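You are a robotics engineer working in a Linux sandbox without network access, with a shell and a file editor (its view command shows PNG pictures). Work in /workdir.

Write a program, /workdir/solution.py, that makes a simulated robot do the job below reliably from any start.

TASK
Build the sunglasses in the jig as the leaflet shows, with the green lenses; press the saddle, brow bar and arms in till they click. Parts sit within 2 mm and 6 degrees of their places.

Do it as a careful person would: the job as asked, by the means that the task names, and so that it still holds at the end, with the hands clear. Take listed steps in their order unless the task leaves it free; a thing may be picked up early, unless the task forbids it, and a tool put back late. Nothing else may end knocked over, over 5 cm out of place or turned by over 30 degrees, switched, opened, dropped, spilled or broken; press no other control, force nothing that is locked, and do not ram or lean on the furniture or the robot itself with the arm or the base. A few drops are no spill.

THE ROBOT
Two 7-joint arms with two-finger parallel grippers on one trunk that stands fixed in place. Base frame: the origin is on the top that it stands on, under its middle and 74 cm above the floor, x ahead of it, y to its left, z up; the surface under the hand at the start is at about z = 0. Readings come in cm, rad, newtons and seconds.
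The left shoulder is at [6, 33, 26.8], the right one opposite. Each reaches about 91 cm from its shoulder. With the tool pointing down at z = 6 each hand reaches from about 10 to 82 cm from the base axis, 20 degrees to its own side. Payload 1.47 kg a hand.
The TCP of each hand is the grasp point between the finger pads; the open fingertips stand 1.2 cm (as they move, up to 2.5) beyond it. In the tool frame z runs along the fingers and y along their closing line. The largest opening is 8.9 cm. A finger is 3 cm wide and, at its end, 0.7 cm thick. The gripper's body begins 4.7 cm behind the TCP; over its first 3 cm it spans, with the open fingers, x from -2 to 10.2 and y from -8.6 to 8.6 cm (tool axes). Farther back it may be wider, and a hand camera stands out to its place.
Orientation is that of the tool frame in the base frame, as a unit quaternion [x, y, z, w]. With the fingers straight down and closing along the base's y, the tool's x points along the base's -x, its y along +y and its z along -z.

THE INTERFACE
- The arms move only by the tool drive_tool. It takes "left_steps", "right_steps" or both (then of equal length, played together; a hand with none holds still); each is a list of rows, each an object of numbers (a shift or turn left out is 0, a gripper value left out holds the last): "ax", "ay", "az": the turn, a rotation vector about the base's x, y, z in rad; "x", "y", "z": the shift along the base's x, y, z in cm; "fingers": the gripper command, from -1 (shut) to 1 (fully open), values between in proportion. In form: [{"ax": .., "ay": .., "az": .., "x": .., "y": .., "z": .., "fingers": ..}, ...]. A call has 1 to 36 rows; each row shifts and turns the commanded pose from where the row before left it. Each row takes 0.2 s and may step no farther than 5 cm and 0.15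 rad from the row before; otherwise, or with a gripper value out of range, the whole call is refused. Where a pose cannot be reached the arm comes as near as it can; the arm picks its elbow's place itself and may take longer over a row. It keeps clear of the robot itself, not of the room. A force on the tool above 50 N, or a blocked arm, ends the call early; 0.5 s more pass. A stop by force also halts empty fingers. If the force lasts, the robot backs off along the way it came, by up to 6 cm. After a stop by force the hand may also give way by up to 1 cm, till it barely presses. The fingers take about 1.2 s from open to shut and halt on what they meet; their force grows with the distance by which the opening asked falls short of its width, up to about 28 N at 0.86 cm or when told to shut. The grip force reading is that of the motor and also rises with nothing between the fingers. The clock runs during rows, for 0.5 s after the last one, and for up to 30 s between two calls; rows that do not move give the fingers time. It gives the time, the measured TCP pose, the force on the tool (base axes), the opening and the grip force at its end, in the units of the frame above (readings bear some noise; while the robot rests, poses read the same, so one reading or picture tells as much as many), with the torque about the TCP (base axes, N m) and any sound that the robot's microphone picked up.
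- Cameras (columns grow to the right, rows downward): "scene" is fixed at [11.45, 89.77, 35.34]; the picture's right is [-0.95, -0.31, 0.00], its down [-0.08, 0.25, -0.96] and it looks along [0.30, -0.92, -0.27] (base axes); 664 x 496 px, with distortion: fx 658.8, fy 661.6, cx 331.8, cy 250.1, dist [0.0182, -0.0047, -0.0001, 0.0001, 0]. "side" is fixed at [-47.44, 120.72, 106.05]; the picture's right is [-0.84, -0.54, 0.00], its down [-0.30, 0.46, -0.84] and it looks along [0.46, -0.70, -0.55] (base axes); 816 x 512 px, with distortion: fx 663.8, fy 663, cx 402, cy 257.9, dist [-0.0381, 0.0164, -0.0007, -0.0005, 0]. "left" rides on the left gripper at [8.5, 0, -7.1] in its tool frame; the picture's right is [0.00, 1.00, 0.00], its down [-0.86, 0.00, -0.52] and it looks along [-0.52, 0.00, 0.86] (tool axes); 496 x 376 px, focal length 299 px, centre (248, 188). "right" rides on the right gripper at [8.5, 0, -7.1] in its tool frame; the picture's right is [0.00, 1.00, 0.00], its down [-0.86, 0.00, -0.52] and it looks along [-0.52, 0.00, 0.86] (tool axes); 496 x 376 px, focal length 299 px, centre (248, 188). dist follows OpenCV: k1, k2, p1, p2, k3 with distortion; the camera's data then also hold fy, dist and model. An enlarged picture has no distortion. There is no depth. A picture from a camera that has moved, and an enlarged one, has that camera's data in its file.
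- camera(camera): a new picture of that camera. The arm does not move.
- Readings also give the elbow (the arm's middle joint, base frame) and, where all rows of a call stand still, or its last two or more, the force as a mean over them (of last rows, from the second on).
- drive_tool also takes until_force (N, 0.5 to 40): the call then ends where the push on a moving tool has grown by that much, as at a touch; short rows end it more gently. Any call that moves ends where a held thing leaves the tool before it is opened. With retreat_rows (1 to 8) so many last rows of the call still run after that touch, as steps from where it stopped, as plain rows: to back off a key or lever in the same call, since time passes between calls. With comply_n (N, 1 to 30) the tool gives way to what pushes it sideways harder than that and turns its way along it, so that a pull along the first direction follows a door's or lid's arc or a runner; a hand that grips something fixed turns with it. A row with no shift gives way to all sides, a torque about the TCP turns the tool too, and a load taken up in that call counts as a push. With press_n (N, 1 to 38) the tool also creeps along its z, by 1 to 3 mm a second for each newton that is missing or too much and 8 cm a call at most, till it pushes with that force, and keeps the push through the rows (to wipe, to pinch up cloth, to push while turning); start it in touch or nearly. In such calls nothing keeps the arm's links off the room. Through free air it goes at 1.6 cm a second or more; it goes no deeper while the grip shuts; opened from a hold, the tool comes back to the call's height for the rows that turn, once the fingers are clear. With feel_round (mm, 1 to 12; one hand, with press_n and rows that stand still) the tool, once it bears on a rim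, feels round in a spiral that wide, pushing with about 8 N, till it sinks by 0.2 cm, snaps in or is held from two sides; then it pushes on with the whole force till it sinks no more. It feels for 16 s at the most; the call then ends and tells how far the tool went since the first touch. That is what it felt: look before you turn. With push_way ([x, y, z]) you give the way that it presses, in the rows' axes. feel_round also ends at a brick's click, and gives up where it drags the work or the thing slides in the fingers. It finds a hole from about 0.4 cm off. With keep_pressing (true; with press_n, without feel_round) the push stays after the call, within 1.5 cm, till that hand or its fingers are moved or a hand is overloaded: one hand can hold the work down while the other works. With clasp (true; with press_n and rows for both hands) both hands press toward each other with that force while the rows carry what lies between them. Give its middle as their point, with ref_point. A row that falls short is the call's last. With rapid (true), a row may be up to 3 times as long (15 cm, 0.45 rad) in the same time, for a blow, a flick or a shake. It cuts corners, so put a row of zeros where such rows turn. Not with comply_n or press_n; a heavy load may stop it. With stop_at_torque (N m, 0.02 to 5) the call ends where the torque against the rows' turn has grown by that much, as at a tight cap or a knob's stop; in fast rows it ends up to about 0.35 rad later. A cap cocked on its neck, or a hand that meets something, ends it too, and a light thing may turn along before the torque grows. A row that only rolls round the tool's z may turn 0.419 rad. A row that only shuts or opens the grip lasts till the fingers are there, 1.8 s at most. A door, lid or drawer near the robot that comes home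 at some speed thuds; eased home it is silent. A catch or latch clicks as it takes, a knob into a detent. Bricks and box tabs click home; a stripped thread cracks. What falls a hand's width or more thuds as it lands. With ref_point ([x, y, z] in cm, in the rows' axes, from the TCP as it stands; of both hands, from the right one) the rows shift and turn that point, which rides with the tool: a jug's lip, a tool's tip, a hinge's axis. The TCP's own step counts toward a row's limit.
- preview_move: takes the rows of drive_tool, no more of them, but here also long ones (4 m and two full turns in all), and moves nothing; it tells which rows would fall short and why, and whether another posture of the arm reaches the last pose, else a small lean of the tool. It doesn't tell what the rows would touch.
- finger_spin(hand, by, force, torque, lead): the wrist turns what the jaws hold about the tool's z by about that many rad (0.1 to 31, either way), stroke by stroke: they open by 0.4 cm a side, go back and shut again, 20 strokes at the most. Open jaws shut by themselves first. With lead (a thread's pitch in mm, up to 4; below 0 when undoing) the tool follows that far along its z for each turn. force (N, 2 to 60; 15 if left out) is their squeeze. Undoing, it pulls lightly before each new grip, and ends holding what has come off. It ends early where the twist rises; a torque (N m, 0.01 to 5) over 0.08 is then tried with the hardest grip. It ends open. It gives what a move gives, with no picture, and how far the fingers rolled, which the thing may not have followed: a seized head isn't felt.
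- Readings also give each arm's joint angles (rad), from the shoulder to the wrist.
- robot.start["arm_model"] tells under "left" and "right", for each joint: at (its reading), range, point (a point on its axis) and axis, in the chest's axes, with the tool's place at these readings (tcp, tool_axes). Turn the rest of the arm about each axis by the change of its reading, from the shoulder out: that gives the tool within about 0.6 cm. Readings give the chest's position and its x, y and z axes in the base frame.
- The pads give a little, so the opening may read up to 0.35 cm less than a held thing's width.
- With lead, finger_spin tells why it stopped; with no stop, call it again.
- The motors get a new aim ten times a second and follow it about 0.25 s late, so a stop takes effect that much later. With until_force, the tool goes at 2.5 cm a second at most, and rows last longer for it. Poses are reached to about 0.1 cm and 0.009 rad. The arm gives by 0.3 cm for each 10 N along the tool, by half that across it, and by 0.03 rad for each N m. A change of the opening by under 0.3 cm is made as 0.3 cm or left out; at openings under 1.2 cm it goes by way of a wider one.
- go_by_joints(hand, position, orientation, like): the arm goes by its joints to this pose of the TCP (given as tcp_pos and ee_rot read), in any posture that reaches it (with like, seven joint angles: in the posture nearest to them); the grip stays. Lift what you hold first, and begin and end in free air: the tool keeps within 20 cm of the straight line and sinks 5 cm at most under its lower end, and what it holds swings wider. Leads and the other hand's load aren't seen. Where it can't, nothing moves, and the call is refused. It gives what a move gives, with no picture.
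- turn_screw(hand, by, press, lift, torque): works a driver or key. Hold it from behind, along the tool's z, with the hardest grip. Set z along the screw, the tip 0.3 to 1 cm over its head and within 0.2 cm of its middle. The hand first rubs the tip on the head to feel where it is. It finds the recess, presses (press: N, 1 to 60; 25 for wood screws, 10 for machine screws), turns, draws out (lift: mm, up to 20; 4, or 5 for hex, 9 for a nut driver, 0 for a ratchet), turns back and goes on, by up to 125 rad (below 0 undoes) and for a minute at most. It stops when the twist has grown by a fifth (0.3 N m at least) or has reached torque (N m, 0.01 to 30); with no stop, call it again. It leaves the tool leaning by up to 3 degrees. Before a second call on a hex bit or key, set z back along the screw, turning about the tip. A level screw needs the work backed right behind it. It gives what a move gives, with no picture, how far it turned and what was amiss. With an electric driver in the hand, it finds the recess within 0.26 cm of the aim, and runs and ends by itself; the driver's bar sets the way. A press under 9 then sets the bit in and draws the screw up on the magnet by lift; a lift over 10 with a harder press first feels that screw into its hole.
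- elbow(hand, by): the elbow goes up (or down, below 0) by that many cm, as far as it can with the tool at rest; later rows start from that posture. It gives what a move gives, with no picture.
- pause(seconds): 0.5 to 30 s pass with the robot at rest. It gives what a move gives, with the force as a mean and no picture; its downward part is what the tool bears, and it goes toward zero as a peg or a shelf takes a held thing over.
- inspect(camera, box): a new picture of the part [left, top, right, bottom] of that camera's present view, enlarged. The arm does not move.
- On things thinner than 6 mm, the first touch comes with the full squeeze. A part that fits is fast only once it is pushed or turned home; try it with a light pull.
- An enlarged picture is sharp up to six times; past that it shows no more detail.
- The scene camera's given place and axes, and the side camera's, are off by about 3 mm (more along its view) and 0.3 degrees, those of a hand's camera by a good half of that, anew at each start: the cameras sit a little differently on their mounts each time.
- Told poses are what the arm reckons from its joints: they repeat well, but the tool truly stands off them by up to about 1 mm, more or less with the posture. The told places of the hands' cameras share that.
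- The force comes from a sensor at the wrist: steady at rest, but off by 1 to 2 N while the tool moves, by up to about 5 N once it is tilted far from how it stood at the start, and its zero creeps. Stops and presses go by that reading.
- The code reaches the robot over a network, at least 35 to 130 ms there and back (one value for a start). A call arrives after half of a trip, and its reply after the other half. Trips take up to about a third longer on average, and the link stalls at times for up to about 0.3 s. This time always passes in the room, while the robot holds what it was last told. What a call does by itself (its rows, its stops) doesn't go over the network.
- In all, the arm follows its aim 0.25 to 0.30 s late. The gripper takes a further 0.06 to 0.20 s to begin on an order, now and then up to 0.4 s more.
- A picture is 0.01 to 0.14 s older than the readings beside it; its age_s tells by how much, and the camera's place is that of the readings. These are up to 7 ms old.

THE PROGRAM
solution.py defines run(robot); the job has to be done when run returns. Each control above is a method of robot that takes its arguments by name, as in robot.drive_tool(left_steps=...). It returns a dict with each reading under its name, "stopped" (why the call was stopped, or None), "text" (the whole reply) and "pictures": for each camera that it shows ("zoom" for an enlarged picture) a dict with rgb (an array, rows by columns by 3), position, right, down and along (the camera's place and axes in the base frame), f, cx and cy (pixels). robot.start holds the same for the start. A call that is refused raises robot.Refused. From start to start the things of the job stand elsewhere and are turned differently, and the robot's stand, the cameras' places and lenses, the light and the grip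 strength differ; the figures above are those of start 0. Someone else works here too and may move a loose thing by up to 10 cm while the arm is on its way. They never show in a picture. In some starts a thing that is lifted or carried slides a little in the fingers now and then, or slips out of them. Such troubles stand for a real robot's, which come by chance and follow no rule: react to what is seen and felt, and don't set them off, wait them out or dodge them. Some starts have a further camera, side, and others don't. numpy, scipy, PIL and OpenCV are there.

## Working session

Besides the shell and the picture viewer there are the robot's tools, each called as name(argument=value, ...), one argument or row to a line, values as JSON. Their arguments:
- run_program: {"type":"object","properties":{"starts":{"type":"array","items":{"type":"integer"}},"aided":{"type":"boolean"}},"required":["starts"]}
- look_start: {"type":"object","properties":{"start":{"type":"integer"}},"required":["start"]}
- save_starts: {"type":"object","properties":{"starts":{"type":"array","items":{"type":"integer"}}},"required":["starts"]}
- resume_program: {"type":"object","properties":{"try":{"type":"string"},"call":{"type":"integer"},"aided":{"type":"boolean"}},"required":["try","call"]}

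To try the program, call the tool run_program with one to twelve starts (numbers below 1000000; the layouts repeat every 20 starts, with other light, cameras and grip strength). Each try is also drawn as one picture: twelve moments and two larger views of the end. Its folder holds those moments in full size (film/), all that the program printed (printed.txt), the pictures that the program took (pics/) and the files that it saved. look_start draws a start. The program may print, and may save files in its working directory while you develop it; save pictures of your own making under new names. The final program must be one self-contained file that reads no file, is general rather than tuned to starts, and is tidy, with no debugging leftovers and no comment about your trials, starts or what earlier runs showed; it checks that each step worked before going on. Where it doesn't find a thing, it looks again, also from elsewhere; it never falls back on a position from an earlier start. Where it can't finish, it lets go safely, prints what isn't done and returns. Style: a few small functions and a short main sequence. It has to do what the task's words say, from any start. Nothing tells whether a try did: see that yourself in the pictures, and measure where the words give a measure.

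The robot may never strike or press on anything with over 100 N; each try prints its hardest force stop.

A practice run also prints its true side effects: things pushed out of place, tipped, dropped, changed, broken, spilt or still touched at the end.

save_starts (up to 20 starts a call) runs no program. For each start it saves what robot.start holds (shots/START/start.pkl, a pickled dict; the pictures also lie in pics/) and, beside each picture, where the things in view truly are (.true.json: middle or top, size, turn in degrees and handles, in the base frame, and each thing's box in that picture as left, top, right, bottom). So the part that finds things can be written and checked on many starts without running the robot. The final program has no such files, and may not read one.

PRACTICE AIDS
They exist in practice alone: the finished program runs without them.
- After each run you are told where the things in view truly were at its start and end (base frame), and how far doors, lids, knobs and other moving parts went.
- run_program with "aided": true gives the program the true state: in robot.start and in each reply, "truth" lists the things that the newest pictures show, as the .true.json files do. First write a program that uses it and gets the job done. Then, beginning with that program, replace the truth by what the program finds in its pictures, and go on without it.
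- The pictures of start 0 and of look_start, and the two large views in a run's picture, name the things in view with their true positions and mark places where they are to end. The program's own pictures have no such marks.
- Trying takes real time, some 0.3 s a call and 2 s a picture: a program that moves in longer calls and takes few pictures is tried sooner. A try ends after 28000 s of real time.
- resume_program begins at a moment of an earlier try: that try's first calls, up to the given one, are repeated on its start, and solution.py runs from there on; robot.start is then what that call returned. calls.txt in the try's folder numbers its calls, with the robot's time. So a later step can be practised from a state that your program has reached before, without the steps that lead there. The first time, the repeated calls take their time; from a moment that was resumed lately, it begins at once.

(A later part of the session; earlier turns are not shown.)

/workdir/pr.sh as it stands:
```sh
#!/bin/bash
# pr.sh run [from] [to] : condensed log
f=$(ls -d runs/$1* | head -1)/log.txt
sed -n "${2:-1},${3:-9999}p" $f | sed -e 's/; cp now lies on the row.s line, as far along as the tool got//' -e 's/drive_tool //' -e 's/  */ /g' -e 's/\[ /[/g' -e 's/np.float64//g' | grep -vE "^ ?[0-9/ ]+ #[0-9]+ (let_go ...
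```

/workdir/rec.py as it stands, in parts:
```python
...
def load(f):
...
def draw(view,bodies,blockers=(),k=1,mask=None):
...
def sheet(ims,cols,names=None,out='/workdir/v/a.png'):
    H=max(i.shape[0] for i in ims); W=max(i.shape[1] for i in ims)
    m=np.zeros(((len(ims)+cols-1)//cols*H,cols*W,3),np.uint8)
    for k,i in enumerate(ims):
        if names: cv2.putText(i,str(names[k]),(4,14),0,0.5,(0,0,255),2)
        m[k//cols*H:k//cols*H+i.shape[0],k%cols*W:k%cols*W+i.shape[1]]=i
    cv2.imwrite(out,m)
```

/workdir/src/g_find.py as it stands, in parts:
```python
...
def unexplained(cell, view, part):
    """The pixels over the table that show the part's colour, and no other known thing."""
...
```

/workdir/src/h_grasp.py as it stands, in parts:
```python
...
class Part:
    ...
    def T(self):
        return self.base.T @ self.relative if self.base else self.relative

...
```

```bash
cd /workdir && cat src/i_look.py src/j_steps.py
```

```text
# ---------------------------------------------------------------- what the robot knows of its workplace

class Cell:
    """The robot and the things round it."""

    def __init__(self, robot):
        self.robot, self.now, self.clicks = robot, robot.start, 0
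        self.hands = [Hand(self, "left"), Hand(self, "right")]
        self.right_wall, self.far_wall, self.leaflet, self.spares = -49, 64, None, []
        self.table, self.jig = Body(None, np.eye(4)), Body(JIG, np.eye(4))
        self.left_board, self.right_board = Body(LEFT_BOARD, np.eye(4)), Body(RIGHT_BOARD, np.eye(4))
        self.front = Part("frame front", FRONT_KIND, shift(0, -6, 1.82), self.jig)
        self.lenses = [Part("green lens", LENS_KIND, turn("z", angle) @ shift(3.425, 0, 0.39), self.front) for angle in (0, 180)]
        self.saddle = Part("nose saddle", SADDLE_KIND, shift(z=3.41), self.front)
        self.brow = Part("brow bar", BROW_KIND, shift(z=3.8), self.front)
        self.temples = [Part("temple arm", TEMPLE_KIND, shift(6.85 * s, 0.875, 3.79) @ turn("z", 90), self.front) for s in SIDES]
        self.parts = [self.front, *self.lenses, self.saddle, self.brow, *self.temples]

    def ask(self, name, **arguments):
        reply = getattr(self.robot, name)(**arguments)
        self.clicks += bool(re.search("heard:.*(snap|click)", reply["text"]))
        return reply

    def act(self, name, **arguments):
        self.now = self.ask(name, **arguments)
        return self.now["stopped"]

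    def grippers(self):
        return [Body(hand_shape(round(hand.width, 1), False), hand.T) for hand in self.hands]

    def other_parts(self, part):
        return [other for other in self.parts + self.spares if other is not part and other.base]

    def obstacles(self, part):
        return [self.jig, self.left_board, self.right_board, *self.other_parts(part)]

    def hand_near(self, place):
        """The hand on that side, with the other one out of its way."""
        hand = self.hands[int(place[1] < self.jig.T[1, 3])]
        park(hand.other)
        rise(hand)
        return hand


def map_table(cell, views):
    jig = find_plate(views, shift(z=1.3), (20, 17), (18, 48), (-16, 22))
    x, y = jig[:2, 3]
    left, right = (find_plate(views, shift(z=1.2), (25, 25), (x - 16, x + 17), ys) for ys in ((y + 18, y + 46), (y - 46, y - 18)))
    fitted = [Body(JIG, jig, ON_TABLE), Body(LEFT_BOARD, left, ON_TABLE), Body(RIGHT_BOARD, right, ON_TABLE)]
    fit(views, fitted, reaches=(0.6, 0.3, 0.15, 0.08))
    cell.jig.T, cell.left_board.T, cell.right_board.T = (body.T for body in fitted)
    leaflet = find_plate(views, shift(0, 9.65, 13.25) @ turn("x", 53.9), (42, 32.8), (x + 8, x + 28), (y - 14, y + 15))
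    cell.leaflet = Body(LEAFLET, leaflet @ turn("z", 90))
    cell.right_wall, cell.far_wall = mat_extent(views)


def survey(cell):
    """Find the jig, the boards, the leaflet and the walls, from over the middle of the table too if need be."""
    park_both(cell)
    views = [hand.picture() for hand in cell.hands]
    for hand, view in zip(cell.hands, views):
        hand.cast = view.cast = view.find_cast()
    try:
        map_table(cell, views)
    except Trouble:
        for hand in cell.hands:
            travel(hand, lookout(hand, 9 * hand.sign)[0])
            views.append(hand.picture())
            park(hand)
        map_table(cell, views)


def calibrate(cell):
    """Find how the hands' cameras sit on their mounts, from pictures of the jig from three sides."""
    views, points = [], apply(cell.jig.T, JIG.hull)
    for hand in cell.hands:
        for heading in 0, -90 * hand.sign, 180:
            go_and_face(hand, points, [heading], 58, 27)
            views.append(hand.zoom(points, 1))
        park(hand)
    fit(views, [Body(JIG, cell.jig.T, ON_TABLE)], (), (0.3, 0.15, 0.08, 0.04, 0.03), [hand.mount for hand in cell.hands])


def stock_take(cell):
    """Note the parts that are kept in holders, and tell the green lenses from the others."""
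    cell.brow.rest_on(cell.left_board, cell.left_board.T @ shift(0, 0.5, 2.6))
    for temple, x in zip(cell.temples, (8.2, 2)):
        temple.rest_on(cell.right_board, cell.right_board.T @ shift(x, -6.48, 3.6) @ turn("z", 90))
    racked = [Body(LENS, cell.right_board.T @ shift(-8.17, y, 1.5)) for y in (-8.85, -3.05, 2.75, 8.55)]
    points = np.concatenate([apply(lens.T, LENS.hull) for lens in racked])
    hand = cell.hand_near(points[0])
    go_and_face(hand, points, facing(cell.right_board.T), 45, 30)
    view = hand.zoom(points, 1)
    racked.sort(key=lambda lens: -coverage(view, lens, [cell.right_board, *racked]))
    cell.spares = [Part("spare lens", LENS_KIND, None, None) for _ in racked[2:]]
    for part, lens in zip(cell.lenses + cell.spares, racked):
        part.rest_on(cell.right_board, lens.T)


def facing(T):
    """The two headings along the pose's y axis."""
    heading = np.degrees(np.arctan2(T[1, 1], T[0, 1]))
    return [heading, heading + 180]


def recognise(cell, part, views, place, guesses, either_way):
    """The part's pose in the pictures, from one of the guesses or in any orientation near the place; None if it is not there."""
    obstacles, loose = cell.obstacles(part), [0.5] * 3 + [0.2] * 3

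    def both_ways(poses):
        return [T @ turn("z", angle) for T in poses for angle in (0, 180)]

    score, T = best_fit(views, part.shape, both_ways(guesses) if either_way else guesses, obstacles, part.leeway, np.mean)
    if score < 0.5:
        guesses = match_silhouettes(views, [unexplained(cell, view, part) for view in views], part.shape, place)
        score, T = max((score + 0.05, T), best_fit(views, part.shape, both_ways(guesses), obstacles, loose, min), key=lambda entry: entry[0])
    return T if score > 0.4 else None


def close_views(cell, part, points, headings):
    """Pictures of the points from two sides."""
    hand, obstacles = cell.hand_near(points.mean(0)), cell.obstacles(part)
    heading = go_and_face(hand, points, headings, 50, 21, obstacles)
    first = hand.zoom(points, 1.5)
    go_and_face(hand, points, [heading - 70, heading + 70], 50, 21, obstacles)
    return [first, hand.zoom(points, 1.5)]


def look_closely(cell, part, points, guesses):
    """Tells whether the part was found at the points."""
    views = close_views(cell, part, points, facing(guesses[0]) if guesses else [0])
    for board in cell.left_board, cell.right_board:
        if board.shape.gap(apply(inv(board.T), points), 3) < 3:
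            body = Body(board.shape, board.T, np.multiply(ON_TABLE, 0.1))
            fit(views, [body], cell.other_parts(None), (0.15, 0.08, 0.04))
            board.T = body.T
    T = recognise(cell, part, views, (points.min(0) + points.max(0)) / 2, guesses, part.kind.two_faced)
    if T is not None:
        part.rest_on(part.base or cell.table, T)
    return T is not None


def likely_places(cell, part):
    """Places that show the part's colour, in pictures from more and more sides, beginning where it was last."""
    last, tried = apply(part.T, part.shape.middle) * [1, 1, 0], []
    areas = sorted((body.T[:3, 3] for body in (cell.left_board, cell.jig, cell.right_board)), key=lambda area: np.linalg.norm(area - last))
    for headings in (0, 90), (270, 180):
        for area, heading in itertools.product((last, *areas), headings):
            with contextlib.suppress(Trouble):
                hand = cell.hand_near(area - [0, np.sin(np.radians(heading)), 0])
                go_and_face(hand, area + grid(SIDES, SIDES, (0,)) * 10, [heading], 68, 34)
                view = hand.picture()
                places = blobs(view, unexplained(cell, view, part), part.shape)
                fresh = [place for place in places if all(np.linalg.norm(place - other) > 2.5 for other in tried)][:2]
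                tried += fresh
                yield from fresh
        tried.clear()


def locate(cell, part):
    """Find the part where it was left, or else search the table for it."""
    if part.base is None and np.linalg.norm(part.misplacement()[:2]) < 5:
        part.rest_on(part.host, part.goal)
    if part.base and look_closely(cell, part, part.hull, [part.T]):
        return
    part.rest_on(None, part.T)
    for place in likely_places(cell, part):
        with contextlib.suppress(Trouble):
            if look_closely(cell, part, place + grid(SIDES, SIDES, (-0.2, 0.2)) * 0.8 * part.shape.radius, []):
                return
    raise Trouble(f"the {part.name} was not found")


def track(cell, part, first=False, views=None):
    """Find the part in the fingers or at its seat; returns the pictures."""
    views = views or [hand.zoom(part.hull, 4 if first else 2) for hand in cell.hands]
    guesses = [part.T, slip_in_fingers(views, part, part.base.T)] if part.held else [part.T]
    T = recognise(cell, part, views, apply(part.T, part.shape.middle), guesses, first and part.kind.two_faced)
    if T is None:
        raise Trouble(f"the {part.name} is not seen where it should be")
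    part.rest_on(part.base, T)
    return views


def measure(cell, part, first=False, views=None):
    """Find the part together with what it goes into."""
    views = track(cell, part, first, views)
    body, built = Body(part.shape, part.T, part.leeway / 2), [other for other in cell.parts if other.done and other is not cell.front]
    hosts = {host: Body(host.shape, host.T, [0.07] * 3 + [0.005] * 3) for host in (cell.jig, part.host)}
    sightings = fit(views, [body, *hosts.values()], built, (0.12, 0.06, 0.04, 0.025), [view.slop for view in views])
    if support(sightings, hosts[part.host], max) < 0.35:
        raise Trouble(f"the seat of the {part.name} is not seen where it should be")
    cell.jig.T = hosts[cell.jig].T
    if part is not cell.front:
        cell.front.rest_on(cell.jig, hosts[cell.front].T)
    part.rest_on(part.base, body.T)


# ---------------------------------------------------------------- the steps

def close_on(hand, part, grasp):
    """Shut the fingers and check that they have the part."""
    hand.grip(0)
    if not max(0.1, grasp.width - 0.4) < hand.width < grasp.width + 0.3:
        hand.grip(grasp.width + 1.4)
        hand.move(hand.aim @ shift(z=-2), 1)
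        part.misses.append((part.T @ grasp.T)[:3, 3])
        raise Trouble(f"the fingers missed the {part.name}")
    offset = inv(hand.T) @ part.T @ grasp.T
    part.rest_on(hand, hand.T @ shift(offset[0, 3], 0, offset[2, 3]) @ inv(grasp.T))


def let_go(hand, part, base, back=2):
    part.rest_on(base, part.T)
    hand.grip(hand.width + 0.9)
    hand.move(hand.aim @ shift(z=-back), 1)


def pick(cell, part):
    hand, grasp, opening = plan_pick(cell, part)
    tool = part.T @ grasp.T
    ready = tool @ shift(z=-2)
    park(hand.other)
    hand.grip(opening)
    travel(hand, above(ready, hand_balls(opening)), ready, tool)
    blocked = hand.move(ready, 1.5, until_force=6)
    if blocked or coverage(hand.zoom(part.hull, 1), part, cell.obstacles(part)) < 0.3:
        raise Trouble(f"the {part.name} is no longer where it was seen")
    if hand.move(tool, 0.3, until_force=4) and np.linalg.norm(hand.T[:3, 3] - tool[:3, 3]) > 0.35:
        part.misses.append(tool[:3, 3])
        raise Trouble(f"the fingers met something on their way to the {part.name}")
    close_on(hand, part, grasp)
    hand.move(shift(z=1.5) @ hand.aim, 0.5)
    rise(hand)


def put_down(cell, part):
    """Lay the part flat on a spot of the table that has room round it."""
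    hand, T = part.base, plan_put_down(cell, part)
    park(hand.other)
    travel(hand, above(T, present_balls(hand)), T)
    hand.move(shift(z=-0.3) @ T, 0.5, until_force=3)
    part.misses.append(T[:3, 3])
    let_go(hand, part, cell.table)
    rise(hand)


def hand_over(cell, part):
    """Pass the part to the other hand, in a grasp that suits its seat."""
    giver, taker = part.base, part.base.other
    plan = plan_hand_over(giver, part)
    if plan is None:
        put_down(cell, part)
        raise Trouble(f"the {part.name} could not be gripped in a way that suits its seat")
    grasp, held, giver_posture, ready, taker_posture = plan
    park(taker)
    travel(giver, held, q=giver_posture)
    taker.grip(grasp.width + 1.3)
    travel(taker, ready, q=taker_posture)
    track(cell, part, first=True)
    if clearance(part.T @ grasp.T, taker.width, [cell.grippers()[giver.sign < 0]]) < 0.05:
        raise Trouble(f"the {part.name} has shifted in the fingers")
    taker.move(part.T @ grasp.T @ shift(z=-3), 1.5)
    track(cell, part)
    taker.move(part.T @ grasp.T, 0.3, until_force=4)
    close_on(taker, part, grasp)
    giver.grip(giver.width + 0.8)
    giver.move(giver.aim @ shift(z=-7), 1)
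    park(giver)


def carry(cell, part):
    """Bring the part over its seat in a grasp that suits it, with the other hand's camera watching."""
    for _ in range(4):
        hand = part.base
        if seating_cost(hand, part, part.relative, hand.width) is None:
            hand_over(cell, part)
            continue
        park(hand.other)
        travel(hand, *seat_poses(part, part.relative))
        low = apply(part.goal @ shift(*part.kind.hover), part.shape.hull)
        lowered = Body(hand_shape(round(hand.width, 1)), seat_poses(part, part.relative)[1])
        go_and_face(hand.other, low, facing(hand.T), 25, 23, [lowered, *cell.obstacles(part)], sink=6)
        measure(cell, part, first=True)
        if part.misplacement()[2] < 25 and seating_cost(hand, part, part.relative, hand.width) is not None:
            return
    raise Trouble(f"the {part.name} could not be brought to its seat")


def line_up(cell, part):
    """Hold the part just over its seat, as the pictures show it."""
    hand = part.base
    hand.move(shift(z=1) @ seat_poses(part, part.relative)[1], 1.5)
    for _ in range(3):
        hover = seat_poses(part, part.relative)[1]
        hand.move(hover, 0.5, until_force=4)
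        measure(cell, part)
        if (np.array(part.misplacement(part.kind.hover)) < [0.2, 0.3, 2.5]).all():
            break
    over = shift(z=part.kind.hover[2]) @ seat_poses(part, part.relative)[2]
    hand.move(over, 0.5)
    hand.settle(over, apply(over @ part.relative, grid((-part.kind.span, part.kind.span), (0,), (0,))))


def insert(cell, part):
    """Lower the part into its seat, feeling for the way in where it meets a rim, and let go of it."""
    hand, depth = part.base, part.kind.hover[2] + 0.15
    for attempt in range(4):
        line_up(cell, part)
        clicks, idle = cell.clicks, hand.force
        hand.move(shift(z=-depth) @ hand.aim, 0.3, until_force=3)
        if part.misplacement()[1] > part.kind.entry:
            hand.push(5, part.misplacement()[1], idle)
        if attempt and part.misplacement()[1] > part.kind.entry:
            hand.feel_for_hole(idle)
        part.clicked = cell.clicks > clicks
        if not part.clicked:
            measure(cell, part)
        if part.clicked or part.sits(part.kind.entry):
            let_go(hand, part, part.host)
            return rise(hand)
        hand.move(shift(z=depth - part.misplacement()[1]) @ hand.aim, 0.5)
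    raise Trouble(f"the {part.name} does not go into its seat")


def press(cell, part, spot):
    """Press on a spot of the part, harder and harder till it clicks."""
    balls, clicks = hand_balls(POKE_WIDTH), cell.clicks

    def judge(hand, T):
        choice = choose_posture(hand, [above(T, balls), T], balls)
        return choice and (choice[0], (hand, T))

    best = cheapest([(0, hand, part.goal @ spot @ turn("z", flip)) for hand in cell.hands for flip in (0, 180)], judge)
    if best:
        hand, T = best[1]
        park(hand.other)
        hand.grip(POKE_WIDTH)
        travel(hand, above(T, balls), T)
        hand.move(shift(z=part.kind.entry + 0.3) @ T, 1)
        hand.settle(shift(z=part.kind.entry + 0.3) @ T, T[:3, 3])
        hand.push(40, part.kind.entry + 0.9, hand.force)
        part.clicked |= cell.clicks > clicks
        rise(hand)


def press_home(cell, part):
    """Press the part down till it has clicked and is seen to lie flush."""
    for spot in part.kind.presses:
        if not part.clicked or part.misplacement()[1] > 0.12:
            press(cell, part, spot)
        measure(cell, part, views=close_views(cell, part, part.hull, facing(part.T)))
        if part.clicked and part.sits(0.12):
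            return
        if not part.clicked and not part.sits(part.kind.entry):
            break
    if not part.clicked and not part.sits(0.05):
        raise Trouble(f"the {part.name} did not click")


def fit_part(cell, part):
    if not part.held and not part.clicked:
        locate(cell, part)
        if not part.sits(part.kind.entry):
            pick(cell, part)
    if part.held:
        carry(cell, part)
        insert(cell, part)
        if not part.kind.presses:
            measure(cell, part)
    if part.kind.presses:
        press_home(cell, part)
    elif not part.sits(part.kind.entry):
        raise Trouble(f"the {part.name} does not sit in its place")


def clear_away(cell):
    for hand in cell.hands:
        if hand.part:
            put_down(cell, hand.part)
    park_both(cell)


def persist(cell, step, *arguments, tries=10):
    """Do the step; after trouble get the hands clear, look at the table anew and try again."""
    for attempt in range(tries):
        try:
            if attempt:
                survey(cell)
            return step(cell, *arguments)
        except (Trouble, cell.robot.Refused) as trouble:
            print("Trouble:", trouble)
    raise Trouble("too many tries")


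def run(robot):
    cell = Cell(robot)
    try:
        for step in survey, calibrate, survey, stock_take:
            persist(cell, step, tries=3)
        for part in cell.front, cell.saddle:
            part.rest_on(None, cell.left_board.T)
            persist(cell, locate, part, tries=2)
        for part in cell.parts:
            persist(cell, fit_part, part)
            part.rest_on(part.host, part.T if part is cell.front else part.goal)
            part.done = True
    except Trouble:
        print("Not done:", ", ".join(part.name for part in cell.parts if not part.done))
    with contextlib.suppress(Trouble):
        persist(cell, clear_away, tries=3)
```

```bash
cd /workdir && cat hook.py rec.py build.py ed.py lg.sh; cat x_lens3.txt
```

```text
# ================================================================ DEV HOOK
import pickle, time, os, traceback
np.set_printoptions(precision=2, suppress=True, linewidth=200)
_state = dict(n=0, cell=None, t0=time.time(), depth=0, calls=0)
def tw(T):
    v = to_twist(T); return np.r_[v[:3], np.degrees(v[3:])]
def log(*a):
    c = _state['cell']
    with open('log.txt', 'a') as f: print('%5.0f/%4.0f #%d' % (c.now['time'], time.time() - _state['t0'], _state['calls']), ' ' * _state['depth'], *a, file=f)
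def draw(view, bodies, blockers=(), k=1.5):
    im = cv2.resize(view.rgb[..., ::-1], None, fx=k, fy=k, interpolation=cv2.INTER_CUBIC)
    for b in bodies:
        s = Sighting(view, b, (*bodies, *blockers), 0.02)
        if not len(s.points): continue
        for uv, n, c in zip(s.uv, s.normal, s.contour):
            t = n[::-1] * [1, -1]; p = (uv + .5) * k - .5
            cv2.line(im, tuple(np.round((p - 1.5 * t) * 16).astype(int)), tuple(np.round((p + 1.5 * t) * 16).astype(int)), (0, 255, 0) if c else (255, 255, 0), 1, cv2.LINE_AA, 4)
    return im[::-1, ::-1].copy()
class _Robot:
    def __init__(s, r): s.r = r; s.start = r.start; s.Refused = r.Refused
    def __getattr__(s, name):
        def f(**a):
            try: out = getattr(s.r, name)(**a)
            except s.r.Refused as e:
                log('REFUSED', name, str(e)[:60], *([np.array(_state['cell'].now[a['hand'] + '_tcp_pos']), np.array(_state['cell'].now[a['hand'] + '_joint angles']), '->', np.array(a['position']), np.array(a['like'])] if 'like' in a else [])); raise
            _state['calls'] += 1
            if out.get('truth'): _state['truth'] = out['truth']
            if name not in ('camera', 'inspect'):
                extra = [l for l in out['text'].split('\n') if l and not re.match(r'(left|right|chest|time|hardest|stops so)', l)]
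                if extra or 'press_n' in a:
                    sd = a.get('hand') or ('left' if 'left_steps' in a else 'right')
                    log('>>', name, {k: v for k, v in a.items() if k in ('press_n', 'until_force', 'feel_round')}, ' | '.join(extra).replace('the commanded pose', 'cp').replace('the force on the tool changed by as much as was asked', 'FORCE')[:170], np.array(out[sd + '_tcp_pos']), np.array(out[sd + '_ft_force']))
            return out
        return f
def _trace(name, after=None):
    f = globals()[name]
    def g(*a, **k):
        part = next((x for x in a if isinstance(x, Part)), None)
        log(name, part.name if part else ''); _state['depth'] += 1
        try: r = f(*a, **k)
        finally: _state['depth'] -= 1
        if after: after(r, *a, **k)
        return r
    globals()[name] = g
def _gname(part, g): return 'grasp %d w%.2f' % (next((i for i, x in enumerate(part.kind.grasps) if x is g), -1), g.width)
_trace('survey', lambda r, c: log(' jig', tw(c.jig.T)[[0, 1, 5]], 'L', tw(c.left_board.T)[[0, 1, 5]], 'R', tw(c.right_board.T)[[0, 1, 5]], 'leaf', tw(c.leaflet.T)[[0, 1, 5]], c.right_wall, c.far_wall))
_trace('calibrate', lambda r, c: log(' mounts', *[tw(h.mount.T) for h in c.hands]))
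_trace('stock_take', lambda r, c: log(' green', [round(l.relative[1, 3], 1) for l in c.lenses]))
_trace('plan_pick', lambda r, c, p: log(' ', r[0].side, _gname(p, r[1]), 'open %.2f tilt %.0f' % (r[2], tilt_of(p.T @ r[1].T))))
_trace('plan_hand_over', lambda r, g, p: log(' ', r and (_gname(p, r[0]), r[1][:3, 3], r[1][:3, 2], r[3][:3, 2])))
_trace('close_on', lambda r, h, p, g: log('  width', h.width))
for _n in 'locate hand_over put_down carry insert press let_go'.split(): _trace(_n)
_best_fit, _recognise, _measure, _go_and_face, _settle, _coverage, _fit_part = best_fit, recognise, measure, go_and_face, Hand.settle, coverage, fit_part
def best_fit(*a):
    r = _best_fit(*a); _state['scores'].append(round(float(r[0]), 2)); return r
def _save(tag, views, bodies, blockers):
    _state['n'] += 1; name = 'd%03d_%s' % (_state['n'], tag)
    cv2.imwrite(name + '.jpg', np.hstack([draw(v, bodies, blockers) for v in views]), [1, 85]); return name
def _keep(cell, part, views, name, **more):
    vs = [dict(png=cv2.imencode('.png', v.rgb)[1], f=v.f, centre=v.centre, told=v.told, cast=v.cast, mount=v.mount.T, hands=[(round(h.width, 1), h.T) for h in cell.hands] if not hasattr(v, 'hs') else v.hs) for v in views]
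    _dump(cell, name + '.pkl', views=vs, part=cell.parts.index(part), truth=_state.get('truth'), **more)
_View_init = View.__init__
def _vi(s, *a):
    _View_init(s, *a); s.hs = [(round(h.width, 1), h.T) for h in _state['cell'].hands]
View.__init__ = _vi
def recognise(cell, part, views, place, guesses, either):
    _state['scores'] = []; _state['views'] = views
    _keep(cell, part, views, 'r%03d' % (_state['n'] + 1), place=place, guesses=guesses, either=either)
    T = _recognise(cell, part, views, place, guesses, either)
    if not _state.get('measuring') or T is None:
        name = _save(part.name.split()[-1], views, [Body(part.shape, T)] if T is not None else [Body(part.shape, g) for g in guesses[:1]], cell.obstacles(part))
        log('seen', name, _state['scores'], 'NONE' if T is None else (apply(T, part.shape.middle), 'low %.2f' % apply(T, part.shape.points)[:, 2].min(), tw(inv(part.T) @ T) if guesses else ''))
    return T
_fit = fit
def fit(views, bodies, *a, **k):
    r = _fit(views, bodies, *a, **k)
    if _state.get('measuring') and len(bodies) > 1:
        def sup(s):
            gap, weight, _, _ = s.pull(0.03)
            return '%.2f/%d' % ((weight / (1 + (gap / max(0.025 * s.scale, 1)) ** 2))[s.contour].sum() / (s.contour.sum() + 1e-9), s.contour.sum())
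        _state['host'] = ' | '.join(' '.join(sup(s) for s in r if s.body is b) for b in bodies[1:])
    return r
def measure(cell, part, first=False, views=None):
    before, jig = part.T, cell.jig.T; _state['measuring'] = True
    try: _measure(cell, part, first, views)
    except Trouble: log('meas failed', _state['scores'], _state.get('host')); raise
    finally: _state['measuring'] = False
    name = _save(part.name.split()[-1], _state['views'], [part, *{cell.jig, part.host}], [p for p in cell.parts if p.done])
    log('meas', name, _state['scores'], 'moved', tw(inv(before) @ part.T), 'vs seat', tw(inv(part.goal) @ part.T), 'jig', tw(inv(jig) @ cell.jig.T)[[0, 1, 2, 5]], _state.get('host'))
def go_and_face(hand, points, headings, *a, **k):
    r = _go_and_face(hand, points, headings, *a, **k)
    if k.get('sink'): log('observer', hand.side, np.round(headings), r, 'tilt %.0f' % tilt_of(hand.T))
    return r
def _settle2(s, goal, point):
    n = _state['calls']; _settle(s, goal, point); log('settle', _state['calls'] - n, (apply(s.T @ inv(goal), point) - point)[0])
Hand.settle = _settle2
_push = Hand.push
def _push2(s, force, depth, idle):
    T0, trail, drive = s.T, [], s.drive
    def d(*a, **k):
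        r = drive(*a, **k); trail.append(np.r_[s.force - idle, s.T[:3, 3] - T0[:3, 3]]); return r
    s.drive = d
    try: _push(s, force, depth, idle)
    finally: del s.drive
    t = np.array(trail); log('push', len(t), 'fz max %.1f last %.1f lat max %.1f' % (t[:, 2].max(), t[-1, 2], np.hypot(t[:, 0], t[:, 1]).max()), 'moved', s.T[:3, 3] - T0[:3, 3])
    if TRAIL and force > 10: print(t)
Hand.push = _push2
def coverage(view, body, blockers):
    r = _coverage(view, body, blockers)
    if isinstance(body, Part): log('coverage %.2f' % r, _save('ready', [view], [body], blockers))
    return r
def _dump(cell, name, **more):
    idx = {id(x): i for i, x in enumerate(_things(cell))}
    pickle.dump(dict(**more, hands=[(h.T, h.joints, h.width) for h in cell.hands], T=[b.T for b in _things(cell)[:4]] + [cell.leaflet.T], walls=(cell.right_wall, cell.far_wall), mounts=[h.mount.T for h in cell.hands], casts=[h.cast for h in cell.hands],
                     aims=[h.aim for h in cell.hands], parts=[(idx.get(id(p.base)), p.relative, p.clicked, p.done) for p in cell.parts + cell.spares]), open(name, 'wb'))
def _things(c): return [c.table, c.jig, c.left_board, c.right_board, *c.hands, *c.parts]
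def _load(cell, name):
    d = pickle.load(open(name, 'rb'))
    for b, T in zip(_things(cell)[:4], d['T']): b.T = T
    cell.leaflet = Body(LEAFLET, d['T'][4]); cell.right_wall, cell.far_wall = d['walls']
    cell.spares = [Part('spare lens', LENS_KIND, None, None) for _ in range(2)]
    for h, m, a in zip(cell.hands, d['mounts'], d['aims']): h.mount.T = m; h.aim = a
    for h, k in zip(cell.hands, d.get('casts', (0, 0))): h.cast = k
    for p, (b, rel, cl, dn) in zip(cell.parts + cell.spares, d['parts']): p.base, p.relative, p.clicked, p.done = None if b is None else _things(cell)[b], rel, cl, dn
def fit_part(cell, part):
    _state['part'] = part; _dump(cell, 'state%d.pkl' % _state['calls']); log('=====', part.name, 'state', _state['calls'])
    try: return _fit_part(cell, part)
    except Trouble as e:
        log('!!!!! TROUBLE', e); raise
_Cell, _run = Cell, run
class Cell(_Cell):
    def __init__(s, robot):
        robot = _Robot(robot)
        if 'arm_model' not in robot.start: robot.start = dict(robot.start, arm_model=pickle.load(open('/workdir/shots/0/start.pkl', 'rb'))['arm_model'])
        _Cell.__init__(s, robot); _state['cell'] = s
def run(robot):
    try:
        if robot.start['time'] == 0 or not RESUME: return _run(robot)
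        cell = Cell(robot); _load(cell, '/workdir/runs/%s/state%d.pkl' % RESUME[:2]); _state['calls'] = RESUME[1]
        if INSTEAD:
            for h in cell.hands: h.aim = h.T
            return INSTEAD(cell)
        for part in [p for p in cell.parts if not p.done][:RESUME[2]]:
            persist(cell, fit_part, part, tries=TRIES)
            part.rest_on(part.host, part.T if part is cell.front else part.goal); part.done = True
        park_both(cell)
    except Exception:
        traceback.print_exc(file=__import__('sys').stdout)
    finally:
        log('END', [int(p.done) for p in _state['cell'].parts]); print('END', [int(p.done) for p in _state['cell'].parts], _state['calls'], 'calls', _state['cell'].clicks, 'clicks')
_blobs, _carry, _persist = blobs, carry, persist
def blobs(view, mask, shape):
    r = _blobs(view, mask, shape); c = _state['cell']; _state['n'] += 1
    _keep(c, _state['part'] if 'part' in _state else c.front, [view], 'b%03d' % _state['n'])
    log('blobs b%03d' % _state['n'], np.round(np.array(r[:4]).reshape(-1, 3)[:, :2]).astype(int).tolist()); return r
def carry(cell, part):
    k = cell.parts.index(part); _state['part'] = part
    if k in DROPS and k not in _state.setdefault('dropped', []):
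        _state['dropped'].append(k); h = part.base
        rng = np.random.default_rng([SEED, k, int(abs(cell.robot.start['left_tcp_pos'][0]) * 100)]); share = rng.random() ** 0.7
        park(h.other); poses = seat_poses(part, part.relative)
        choice = seating_cost(h, part, part.relative, h.width) is not None and choose_posture(h, poses, present_balls(h), other_arm(h))
        if choice:
            q = h.joints + share * (choice[1] - h.joints); T = h.chain.forward(q)[0][0]
            with contextlib.suppress(Trouble): travel(h, above(shift(*rng.normal(0, 1.5, 2)) @ T, present_balls(h)))
        log('INJECT drop at', apply(part.T, part.shape.middle)); part.rest_on(None, part.T); h.grip(h.width + 1.0); h.drive([h.aim] * 3)
        raise Trouble(f"injected drop of {part.name}")
    return _carry(cell, part)
def persist(cell, step, *a, tries=10):
    try: return _persist(cell, step, *a, tries=min(tries, TRIES))
    except Trouble:
        if not DROPS or step is not fit_part or a[0] is cell.front: raise
        log('GAVE UP', a[0].name); print('GAVE UP', a[0].name); clear_away(cell); cell.parts[cell.parts.index(a[0])].seat = shift(0, 0, -50)
RESUME, TRIES, TRAIL, INSTEAD, DROPS, SEED = None, 5, False, None, (), 0
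"""load a recorded recognise() call"""
from off import *
import off
_base=None
def load(f):
    d=pickle.load(open(f,'rb')); r=Fake(0); c=Cell(r); r.cell=c; r.hold={}
    things=[c.table,c.jig,c.left_board,c.right_board,*c.hands,*c.parts]
    for b,T in zip(things[:4],d['T']): b.T=T
    c.leaflet=Body(LEAFLET,d['T'][4]); c.right_wall,c.far_wall=d['walls']
    c.spares=[Part('spare lens',LENS_KIND,None,None) for _ in range(2)]
    for h,m,a,(T,q,w) in zip(c.hands,d['mounts'],d['aims'],d['hands']):
        h.mount.T=m; h.aim=a; r.put(h.side,T,q); r.now[h.side+'_width']=w
    c.now=r.now
    for h,k in zip(c.hands,d.get('casts',(0,0))): h.cast=k
    for p,(b,rel,cl,dn) in zip(c.parts+c.spares,d['parts']): p.base,p.relative,p.clicked,p.done=None if b is None else things[b],rel,cl,dn
    V=[]
    for v in d.get('views',[]):
        t=v['told']; pic=dict(rgb=cv2.imdecode(v['png'],1),f=v['f'],cx=v['centre'][0]+.5,cy=v['centre'][1]+.5,position=t[:3,3],right=t[:3,0],down=t[:3,1],along=t[:3,2])
        V.append(View(pic,Body(None,v['mount'],[.2]*3+[.003]*3),v.get('cast',0),[Body(hand_shape(w,False),T) for w,T in v['hands']]))
    return c,c.parts[d['part']] if 'part' in d else None,V,d
def draw(view,bodies,blockers=(),k=1,mask=None):
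    im=view.rgb[...,::-1].copy()
    if mask is not None: im[mask>0]=im[mask>0]*.4+np.array([255,0,255])*.6
    im=cv2.resize(im,None,fx=k,fy=k,interpolation=cv2.INTER_CUBIC)
    for b in bodies:
        s=Sighting(view,b,(*bodies,*blockers),0.02)
        if not len(s.points): continue
        for uv,n,c in zip(s.uv,s.normal,s.contour):
            t=n[::-1]*[1,-1]; p=(uv+.5)*k-.5
            cv2.line(im,tuple(np.round((p-1.5*t)*16).astype(int)),tuple(np.round((p+1.5*t)*16).astype(int)),(0,255,0) if c else (255,255,0),1,cv2.LINE_AA,4)
    return im[::-1,::-1].copy()
def sheet(ims,cols,names=None,out='/workdir/v/a.png'):
    H=max(i.shape[0] for i in ims); W=max(i.shape[1] for i in ims)
    m=np.zeros(((len(ims)+cols-1)//cols*H,cols*W,3),np.uint8)
    for k,i in enumerate(ims):
        if names: cv2.putText(i,str(names[k]),(4,14),0,0.5,(0,0,255),2)
        m[k//cols*H:k//cols*H+i.shape[0],k%cols*W:k%cols*W+i.shape[1]]=i
    cv2.imwrite(out,m)
import glob,sys
s=''.join(open(f).read() for f in sorted(glob.glob('/workdir/src/[a-z]_*.py')))
if len(sys.argv)>1:
    s+=open('/workdir/hook.py').read()+''.join(a+'\n' for a in sys.argv[2:])
open('/workdir/solution.py','w').write(s); compile(s,'solution.py','exec'); print(len(s.split('\n')),'lines')
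def sub(p,*pairs):
    p='/workdir/src/'+p if '/' not in p else p
    s=open(p).read()
    for a,b in pairs:
        assert s.count(a)>=1,(p,a)
        s=s.replace(a,b)
    open(p,'w').write(s)
#!/bin/bash
# lg.sh run pattern-from nth count : terse log
f=$(ls -d runs/$1* | head -1)/log.txt; n=$(grep -n "$2" $f | sed -n "${3:-1}p" | cut -d: -f1)
W=${W:-170} ./pr.sh $1 $n | grep -vE "survey|jig \[[0-9]+\.[0-9]+ .* L |observer|settle|=====|plan_hand_over" | sed -e 's/^ *[0-9]*\/ *[0-9]* //' -e 's/array//g' -e 's/stopped in row/row/' -e 's/ (\(left\|right\) hand)//' -e "s/{'until_force': \([0-9]*\)}/uf\1/" -e 's/!!!!! TROUBLE/!!/' | head -${4:-40}
RESUME=('044_start180',109,1)
def INSTEAD(c):
    p=c.lenses[0]; _state['part']=p; h=c.hands[1]
    locate(c,p)
    for axis,touch,roll,sq in TRIALS:
        best=None; play=.7
        for i,g in enumerate(p.kind.grasps):
            tool=p.T@g.T
            if g.width!=axis or tilt_of(tool)>10: continue
            if axis<4: tool=tool@shift((inv(tool)@p.T)[0,3])
            tool=shift(*tool[:3,3])@turn('z',np.degrees(np.arctan2(-tool[1,0],-tool[0,0])))@DOWN
            if clearance(shift(z=.3)@tool,axis+play,c.obstacles(p))<.1: continue
            ch=choose_posture(h,[above(tool,hand_balls(6)),tool],hand_balls(6))
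            if ch and (best is None or ch[0]<best[0]): best=ch[0],tool,g
        if best is None: print(axis,'no room'); continue
        _,tool,g=best; tool=tool@shift(z=2.2)@turn('x',roll)@shift(z=-2.2)
        park(h.other); h.grip(axis+play); travel(h,above(tool,hand_balls(6)),tool); up=shift(z=.4)@tool; h.move(up,1.5)
        for _ in range(2): h.drive([up@inv(h.T)@h.aim])
        idle=h.force; tq=lambda: np.array(c.now['right_wrist_torque'])@tool[:3,:3]; t0=tq()
        for _ in range(20):
            f=(h.force-idle)[2]
            if f>touch-.7: break
            h.drive([shift(z=-min(.12,.025*(touch-f)+.03))@h.aim])
        z0=h.T[2,3]+0; f0=h.force-idle; w0=h.width; t1=tq()-t0; r0=np.degrees(h.T[2,1])
        st=h.drive([h.aim],axis-sq); f1=h.force-idle; w1=h.width; z1=h.T[2,3]; g1=c.now['right_grasp_force']
        h.move(shift(z=1)@h.aim,.2); w2=h.width; h.move(shift(z=3)@h.aim,1.5); h.move(shift(y=2)@h.aim,2); h.move(shift(y=-2)@h.aim,2); w3=h.width; held=c.now['right_grasp_force']>5
        print(axis,touch,roll,sq,'| tip %.2f f %.1f roll %.2f cop %.1f | w %.2f tip %.2f f %.1f g %.0f'%(z0-finger_reach(w0),f0[2],r0,100*t1[0]/f0[2],w1,z1-finger_reach(w1),f1[2],g1),'STOP' if st else '','| w %.2f %.2f'%(w2,w3),'HELD' if held else '')
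        if held and p.T[2,3]>1 and MOVE:
            p.rest_on(h,h.T@inv(tool)@p.T); rise(h); put_down(c,p)
        else:
            h.move(shift(z=.15)@tool,1); h.grip(axis+.7); rise(h); p.rest_on(c.table,p.T)
        locate(c,p)
TRIALS=[(4.96,2,0,.25),(4.96,5,0,.25),(3.79,5,0,.25),(4.96,5,1,.25),(4.96,5,-1,.25),(3.79,5,1,.25),(3.79,5,-1,.25),(4.96,10,0,.25),(3.79,10,0,.25),(4.96,5,0,.9),(4.96,2,0,.9)]; MOVE=True
```

```bash
cd /workdir && ls runs | tail -12; cat > t_m.py <<'EOF'
import sys
from rec import *
run=sys.argv[1]; ims=[]; names=[]
for n in sys.argv[2:]:
    c,p,V,d=load(f'runs/{run}/{n}.pkl')
    for v in V:
        m=unexplained(c,v,p)
        ims.append(draw(v,[],mask=m)); names.append(n)
    tr=d.get('truth')
    if tr: print(n,p.name,[(t.get('name'),t.get('middle')) for t in (tr if isinstance(tr,list) else tr.get('things',[])) if p.name.split()[0][:4] in str(t.get('name')) ])
sheet(ims,3,names)
EOF
python t_m.py 044_start180 b036 b037 b038 b039 b040 b041
```

```text
043_start168
043_start172
043_start177
044_start180
044_start187
044_start189
044_start194
045_start187
046_start187
047_start187
048_start187
049_start180
b036 green lens [('green lens', None), ('green lens', None)]
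b037 green lens [('green lens', None), ('green lens', None)]
b038 green lens [('green lens', None), ('green lens', None)]
b039 green lens [('green lens', None), ('green lens', None)]
b040 green lens [('green lens', None), ('green lens', None)]
b041 green lens [('green lens', None), ('green lens', None)]
```

View /workdir/v/a.png

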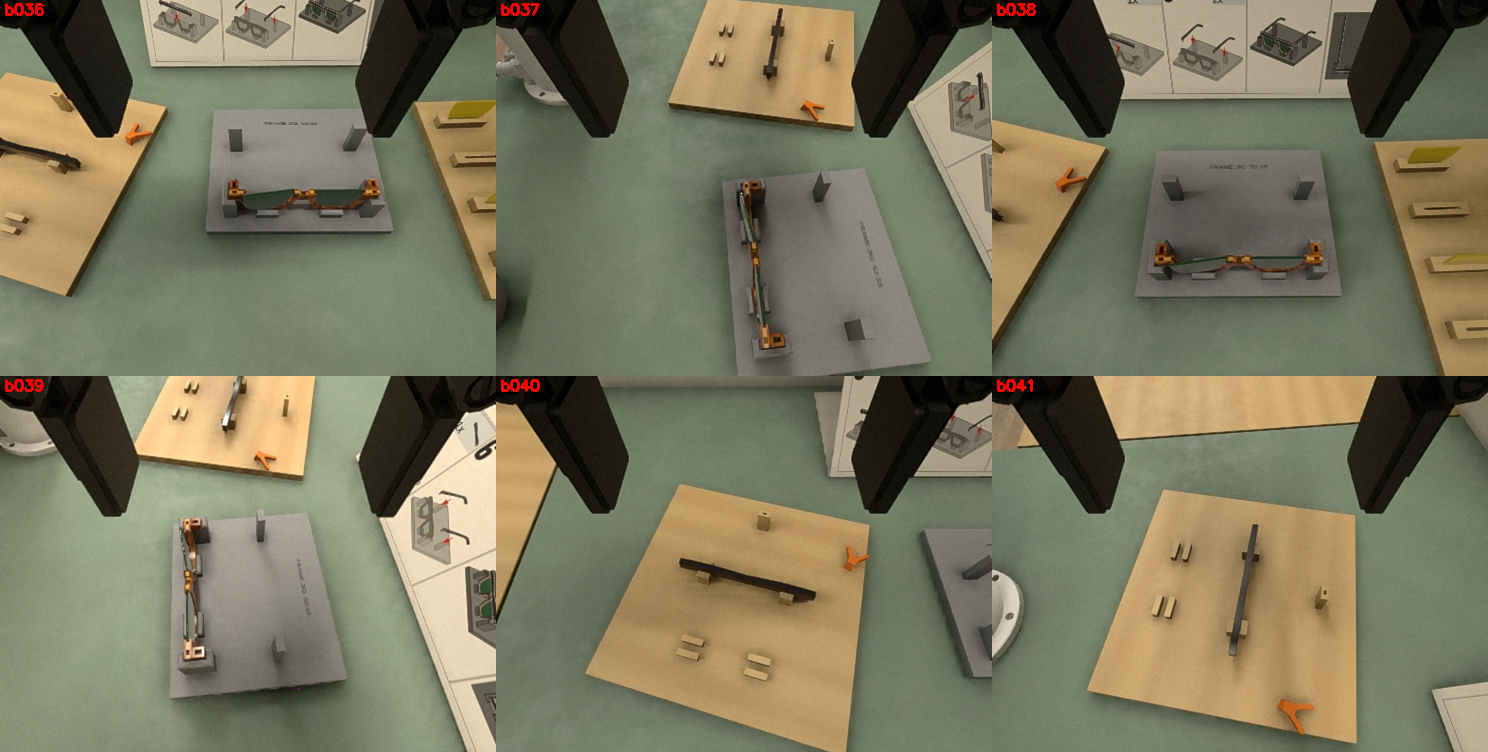

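```bash
cd /workdir && grep -n "d03[0-5]\|b036\|INJECT" runs/044_start180/log.txt | cut -c1-60; W=200 ./lg.sh 044_start180 "INJECT" 2 62
```

```text
23:   87/  72 #49  INJECT drop at [33.14  7.24 10.96]
53:  170/ 152 #103  INJECT drop at [35.64 -7.   12.74]
120:  351/ 309 #212   meas d030_lens [0.68] moved [-0.   -0.
122:  354/ 314 #216   meas d031_lens [0.67] moved [ 0.04 -0.
125:  360/ 322 #221   meas d032_lens [0.66] moved [-0.01 -0.
127:  364/ 327 #226  meas d033_lens [0.77] moved [-0.01  0.0
130:  375/ 335 #234   seen d034_lens [0.74] (array([ 24.12, 
133:  383/ 339 #238  coverage 0.34 d035_ready
136:  392/ 348 #243  INJECT drop at [29.06  6.99 13.53]
142:  402/ 356 #251   blobs b036 []
261:  906/ 662 #506  INJECT drop at [32.27  1.83 17.42]
318: 1059/ 798 #620  INJECT drop at [36.13 18.11 11.26]
367: 1210/ 950 #731  INJECT drop at [ 36.02 -30.82  10.36]
410: 1341/1064 #813  INJECT drop at [37.48 -3.82 12.06]
#103 INJECT drop at [35.64 -7. 12.74]
#104 >> {} heard: thud [35.58 -6.89 15.38] [-0.1 -0.2 0.5]
#105 !! injected drop of green lens
#111 blobs b016 [[35, -8]]
#115 seen d017_lens [0.0, 0.79] (([35.25, -7.39, 1.47]), 'low 1.33', '')
#115 right grasp 11 w4.96 open 6.36 tilt 1
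#119 coverage 0.99 d018_ready
#121 width 4.84
#122 >> {} row 3: the held thing left the tool; cp is now the measured one [35.72 -7.1 4.71] [-0.1 0. -0.2]
#122 !! the green lens slipped out of the fingers
#129 blobs b019 [[35, -8]]
#133 seen d020_lens [0.0, 0.76] (([35.66, -7.99, 1.46]), 'low 1.29', '')
#133 right grasp 11 w4.96 open 6.36 tilt 1
#137 coverage 0.93 d021_ready
#139 >> {} row 1: the force on the tool passed its limit at 50 N (the readings are from after the stop); cp is now the measured one [36.5 -7.8 4.15] [0.5 -2. 5.3]
#141 !! the fingers missed the green lens
#150 seen d022_lens [0.32, 0.74] (([35.12, -6.75, 1.49]), 'low 1.34', ([-1.2 , -0.03, 0.08, -0.41, -4.46, -0.47]))
#150 right grasp 11 w4.96 open 6.36 tilt 1
#154 coverage 0.99 d023_ready
#158 !! the fingers missed the green lens
#167 seen d024_lens [0.8] (([34.87, -6.56, 1.49]), 'low 1.35', ([-0.2 , 0.04, -0.11, 0.78, -3.17, -1.11]))
#167 right grasp 11 w4.96 open 6.36 tilt 1
#171 coverage 0.99 d025_ready
#175 !! the fingers missed the green lens
#184 seen d026_lens [0.11, 0.73] (([35.72, -8. , 1.49]), 'low 1.34', ([1.26, -0.02, -0.08, -0.81, 12.51, 0.91]))
#184 right grasp 11 w4.96 open 6.36 tilt 1
#188 coverage 0.94 d027_ready
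#190 width 4.89
#192 hand_over green lens
#192 ('grasp 1 w0.22', ([35. , -3.09, 16.06]), ([0. , 0.71, -0.71]), ([0. , -0.71, -0.71]))
#197 seen d028_lens [0.81] (([34.98, -2.02, 13.87]), 'low 12.44', ([-0.01, 0.08, -0.27, 0.26, -0.16, -0.17]))
#200 seen d029_lens [0.71] (([34.98, -2.02, 13.87]), 'low 12.44', ([0.01, 0.01, -0. , 0.31, -0.05, 0.13]))
#202 width 0.2
#212 meas d030_lens [0.68] moved [-0. -0.07 0.24 -0.21 -0.66 0.31] vs seat [-0.04 0.02 9.43 -0.36 -0.47 0.18] jig [-0.04 0.02 -0. 0.05] 0.67/353 | 0.55/224
#216 meas d031_lens [0.67] moved [0.04 -0.02 -0.01 -0.09 -0.62 -0.12] vs seat [0.04 -0.04 3.63 -0.18 -0.5 0.02] jig [0.02 -0.05 0.04 0. ] 0.67/139 0.68/17 | 0.65/91 0.67/171
#219 >> uf3 row 13: FORCE [29.5 -1.93 6.63] [-0.4 0.1 0.7]
#221 meas d032_lens [0.66] moved [-0.01 -0.02 -0.06 0.02 0.02 0.44] vs seat [-0. -0.04 -0.03 0.26 0.08 0.42] jig [-0. -0.03 0.01 -0.01] 0.68/114 0.60/45 | 0.66/54 0.68/212
#226 meas d033_lens [0.77] moved [-0.01 0.03 0.01 -1.08 0.22 -0.74] vs seat [-0.02 -0.01 -0.02 -0.68 0.23 -0.37] jig [0. 0.02 0.01 0.05] 0.60/105 0.57/38 | 0.72/182 0.76/148
#234 seen d034_lens [0.74] (([24.12, -20.42, 3.37]), 'low 1.47', ([0.01, -0.06, -0.02, -1.24, 0.15, -0.3 ]))
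#234 right grasp 1 w0.22 open 1.62 tilt 1
#238 coverage 0.34 d035_ready
#240 width 0.2
#243 INJECT drop at [29.06 6.99 13.53]
#245 !! injected drop of green lens
#251 blobs b036 []
#253 blobs b037 []
#255 blobs b038 []
#258 blobs b039 []
#261 blobs b040 []
#263 blobs b041 []
#266 blobs b042 []
#268 blobs b043 []
#271 blobs b044 []
#273 blobs b045 []
#275 blobs b046 [[60, -6]]
#280 seen d047_lens [0.0, 0.0] NONE
#282 blobs b048 []
#285 blobs b049 []
#287 blobs b050 []
#290 blobs b051 []
#292 blobs b052 []
#292 !! the green lens was not found
```

```bash
cd /workdir && cat > t_m2.py <<'EOF'
import sys
from rec import *
run=sys.argv[1]; key=sys.argv[2]
for n in sys.argv[3:]:
    c,p,V,d=load(f'runs/{run}/{n}.pkl')
    tr=d.get('truth')
    print(n,c.jig.T[:3,3],[t for t in tr if key in str(t.get('name'))])
EOF
python t_m2.py 044_start180 "green" b036 b038 | cut -c1-700; grep -n "INJECT" runs/044_start194/log.txt | cut -c1-70;  W=200 ./lg.sh 044_start194 "INJECT" 3 42
```

```text
b036 [35.54  1.55  0.  ] [{'name': 'green lens', 'centre': [29.2, 5.0, 4.3], 'size': [5.0, 0.2, 3.8], 'yaw': 98.0, 'tilt': 1, 'foot_top_z': [2.4, 6.2]}, {'name': 'green lens', 'centre': [29.6, -1.9, 4.1], 'size': [5.0, 0.2, 3.8], 'yaw': -90.0, 'tilt': 0, 'foot_top_z': [2.2, 6.0]}]
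b038 [35.54  1.55  0.  ] [{'name': 'green lens', 'centre': [29.2, 5.0, 4.3], 'size': [5.0, 0.2, 3.8], 'yaw': 98.0, 'tilt': 1, 'foot_top_z': [2.4, 6.2]}, {'name': 'green lens', 'centre': [29.6, -1.9, 4.1], 'size': [5.0, 0.2, 3.8], 'yaw': -90.0, 'tilt': 0, 'foot_top_z': [2.2, 6.0]}]
23:   78/  62 #48  INJECT drop at [32.05 31.89 11.46]
82:  252/ 285 #151  INJECT drop at [ 33.45 -12.4   11.28]
148:  434/ 424 #256  INJECT drop at [31.44 -1.64 13.35]
289: 1127/ 855 #600  INJECT drop at [31.26  1.54 10.06]
324: 1226/ 940 #673  INJECT drop at [39.11 14.52 11.46]
360: 1329/1037 #750  INJECT drop at [ 40.61 -15.95  11.31]
404: 1472/1167 #838  INJECT drop at [42.77 -4.03 11.78]
#256 INJECT drop at [31.44 -1.64 13.35]
#257 >> {} heard: thud [31.42 -1.65 16.02] [0.1 -0.6 0.3]
#258 !! injected drop of green lens
#264 blobs b036 [[40, 3], [42, 2], [45, 2]]
#269 seen d037_lens [0.0, 0.26] NONE
#273 seen d038_lens [0.0, 0.3] NONE
#276 blobs b039 [[43, 2]]
#279 blobs b040 [[42, 2]]
#282 blobs b041 [[43, 2]]
#284 blobs b042 [[40, 2]]
#286 blobs b043 [[43, 2]]
#289 blobs b044 [[41, 3], [42, 3]]
#291 blobs b045 []
#294 blobs b046 [[43, 3]]
#299 seen d047_lens [0.0, 0.19] NONE
#302 blobs b048 [[43, 2]]
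#305 blobs b049 [[43, 3], [60, -4]]
#310 seen d050_lens [0.0, 0.0] NONE
#312 blobs b051 [[43, 2]]
#314 blobs b052 []
#316 blobs b053 []
#319 blobs b054 [[43, 4]]
#321 blobs b055 []
#321 !! the green lens was not found
#326 blobs b056 [[40, 3]]
#331 seen d057_lens [0.0, 0.24] NONE
#334 blobs b058 [[43, 2]]
#337 blobs b059 [[42, 2]]
#340 blobs b060 [[43, 2]]
#345 seen d061_lens [0.0, 0.25] NONE
#348 blobs b062 [[40, 2]]
#350 blobs b063 [[43, 2]]
#353 blobs b064 [[42, 4], [42, 3]]
#355 blobs b065 []
#358 blobs b066 [[43, 3]]
#363 seen d067_lens [0.0, 0.27] NONE
#366 blobs b068 [[43, 3]]
#369 blobs b069 [[43, 3], [61, -4]]
#374 seen d070_lens [0.0, 0.0] NONE
#376 blobs b071 [[43, 2]]
#378 blobs b072 []
#380 blobs b073 []
```

```bash
cd /workdir && python t_m2.py 044_start194 "green" b036 | cut -c1-500; python t_m.py 044_start194 r037 r038 r047 >/dev/null
```

```text
b036 [35.96  0.58  0.  ] [{'name': 'green lens', 'centre': [45.7, 2.0, 1.0], 'size': [5.0, 0.2, 3.8], 'yaw': -150.0, 'tilt': 79, 'foot_top_z': [-0.4, 2.3]}, {'name': 'green lens', 'centre': [40.8, 2.7, 1.5], 'size': [5.0, 0.2, 3.8], 'yaw': 76.0, 'tilt': 90, 'foot_top_z': [1.4, 1.6]}]
```

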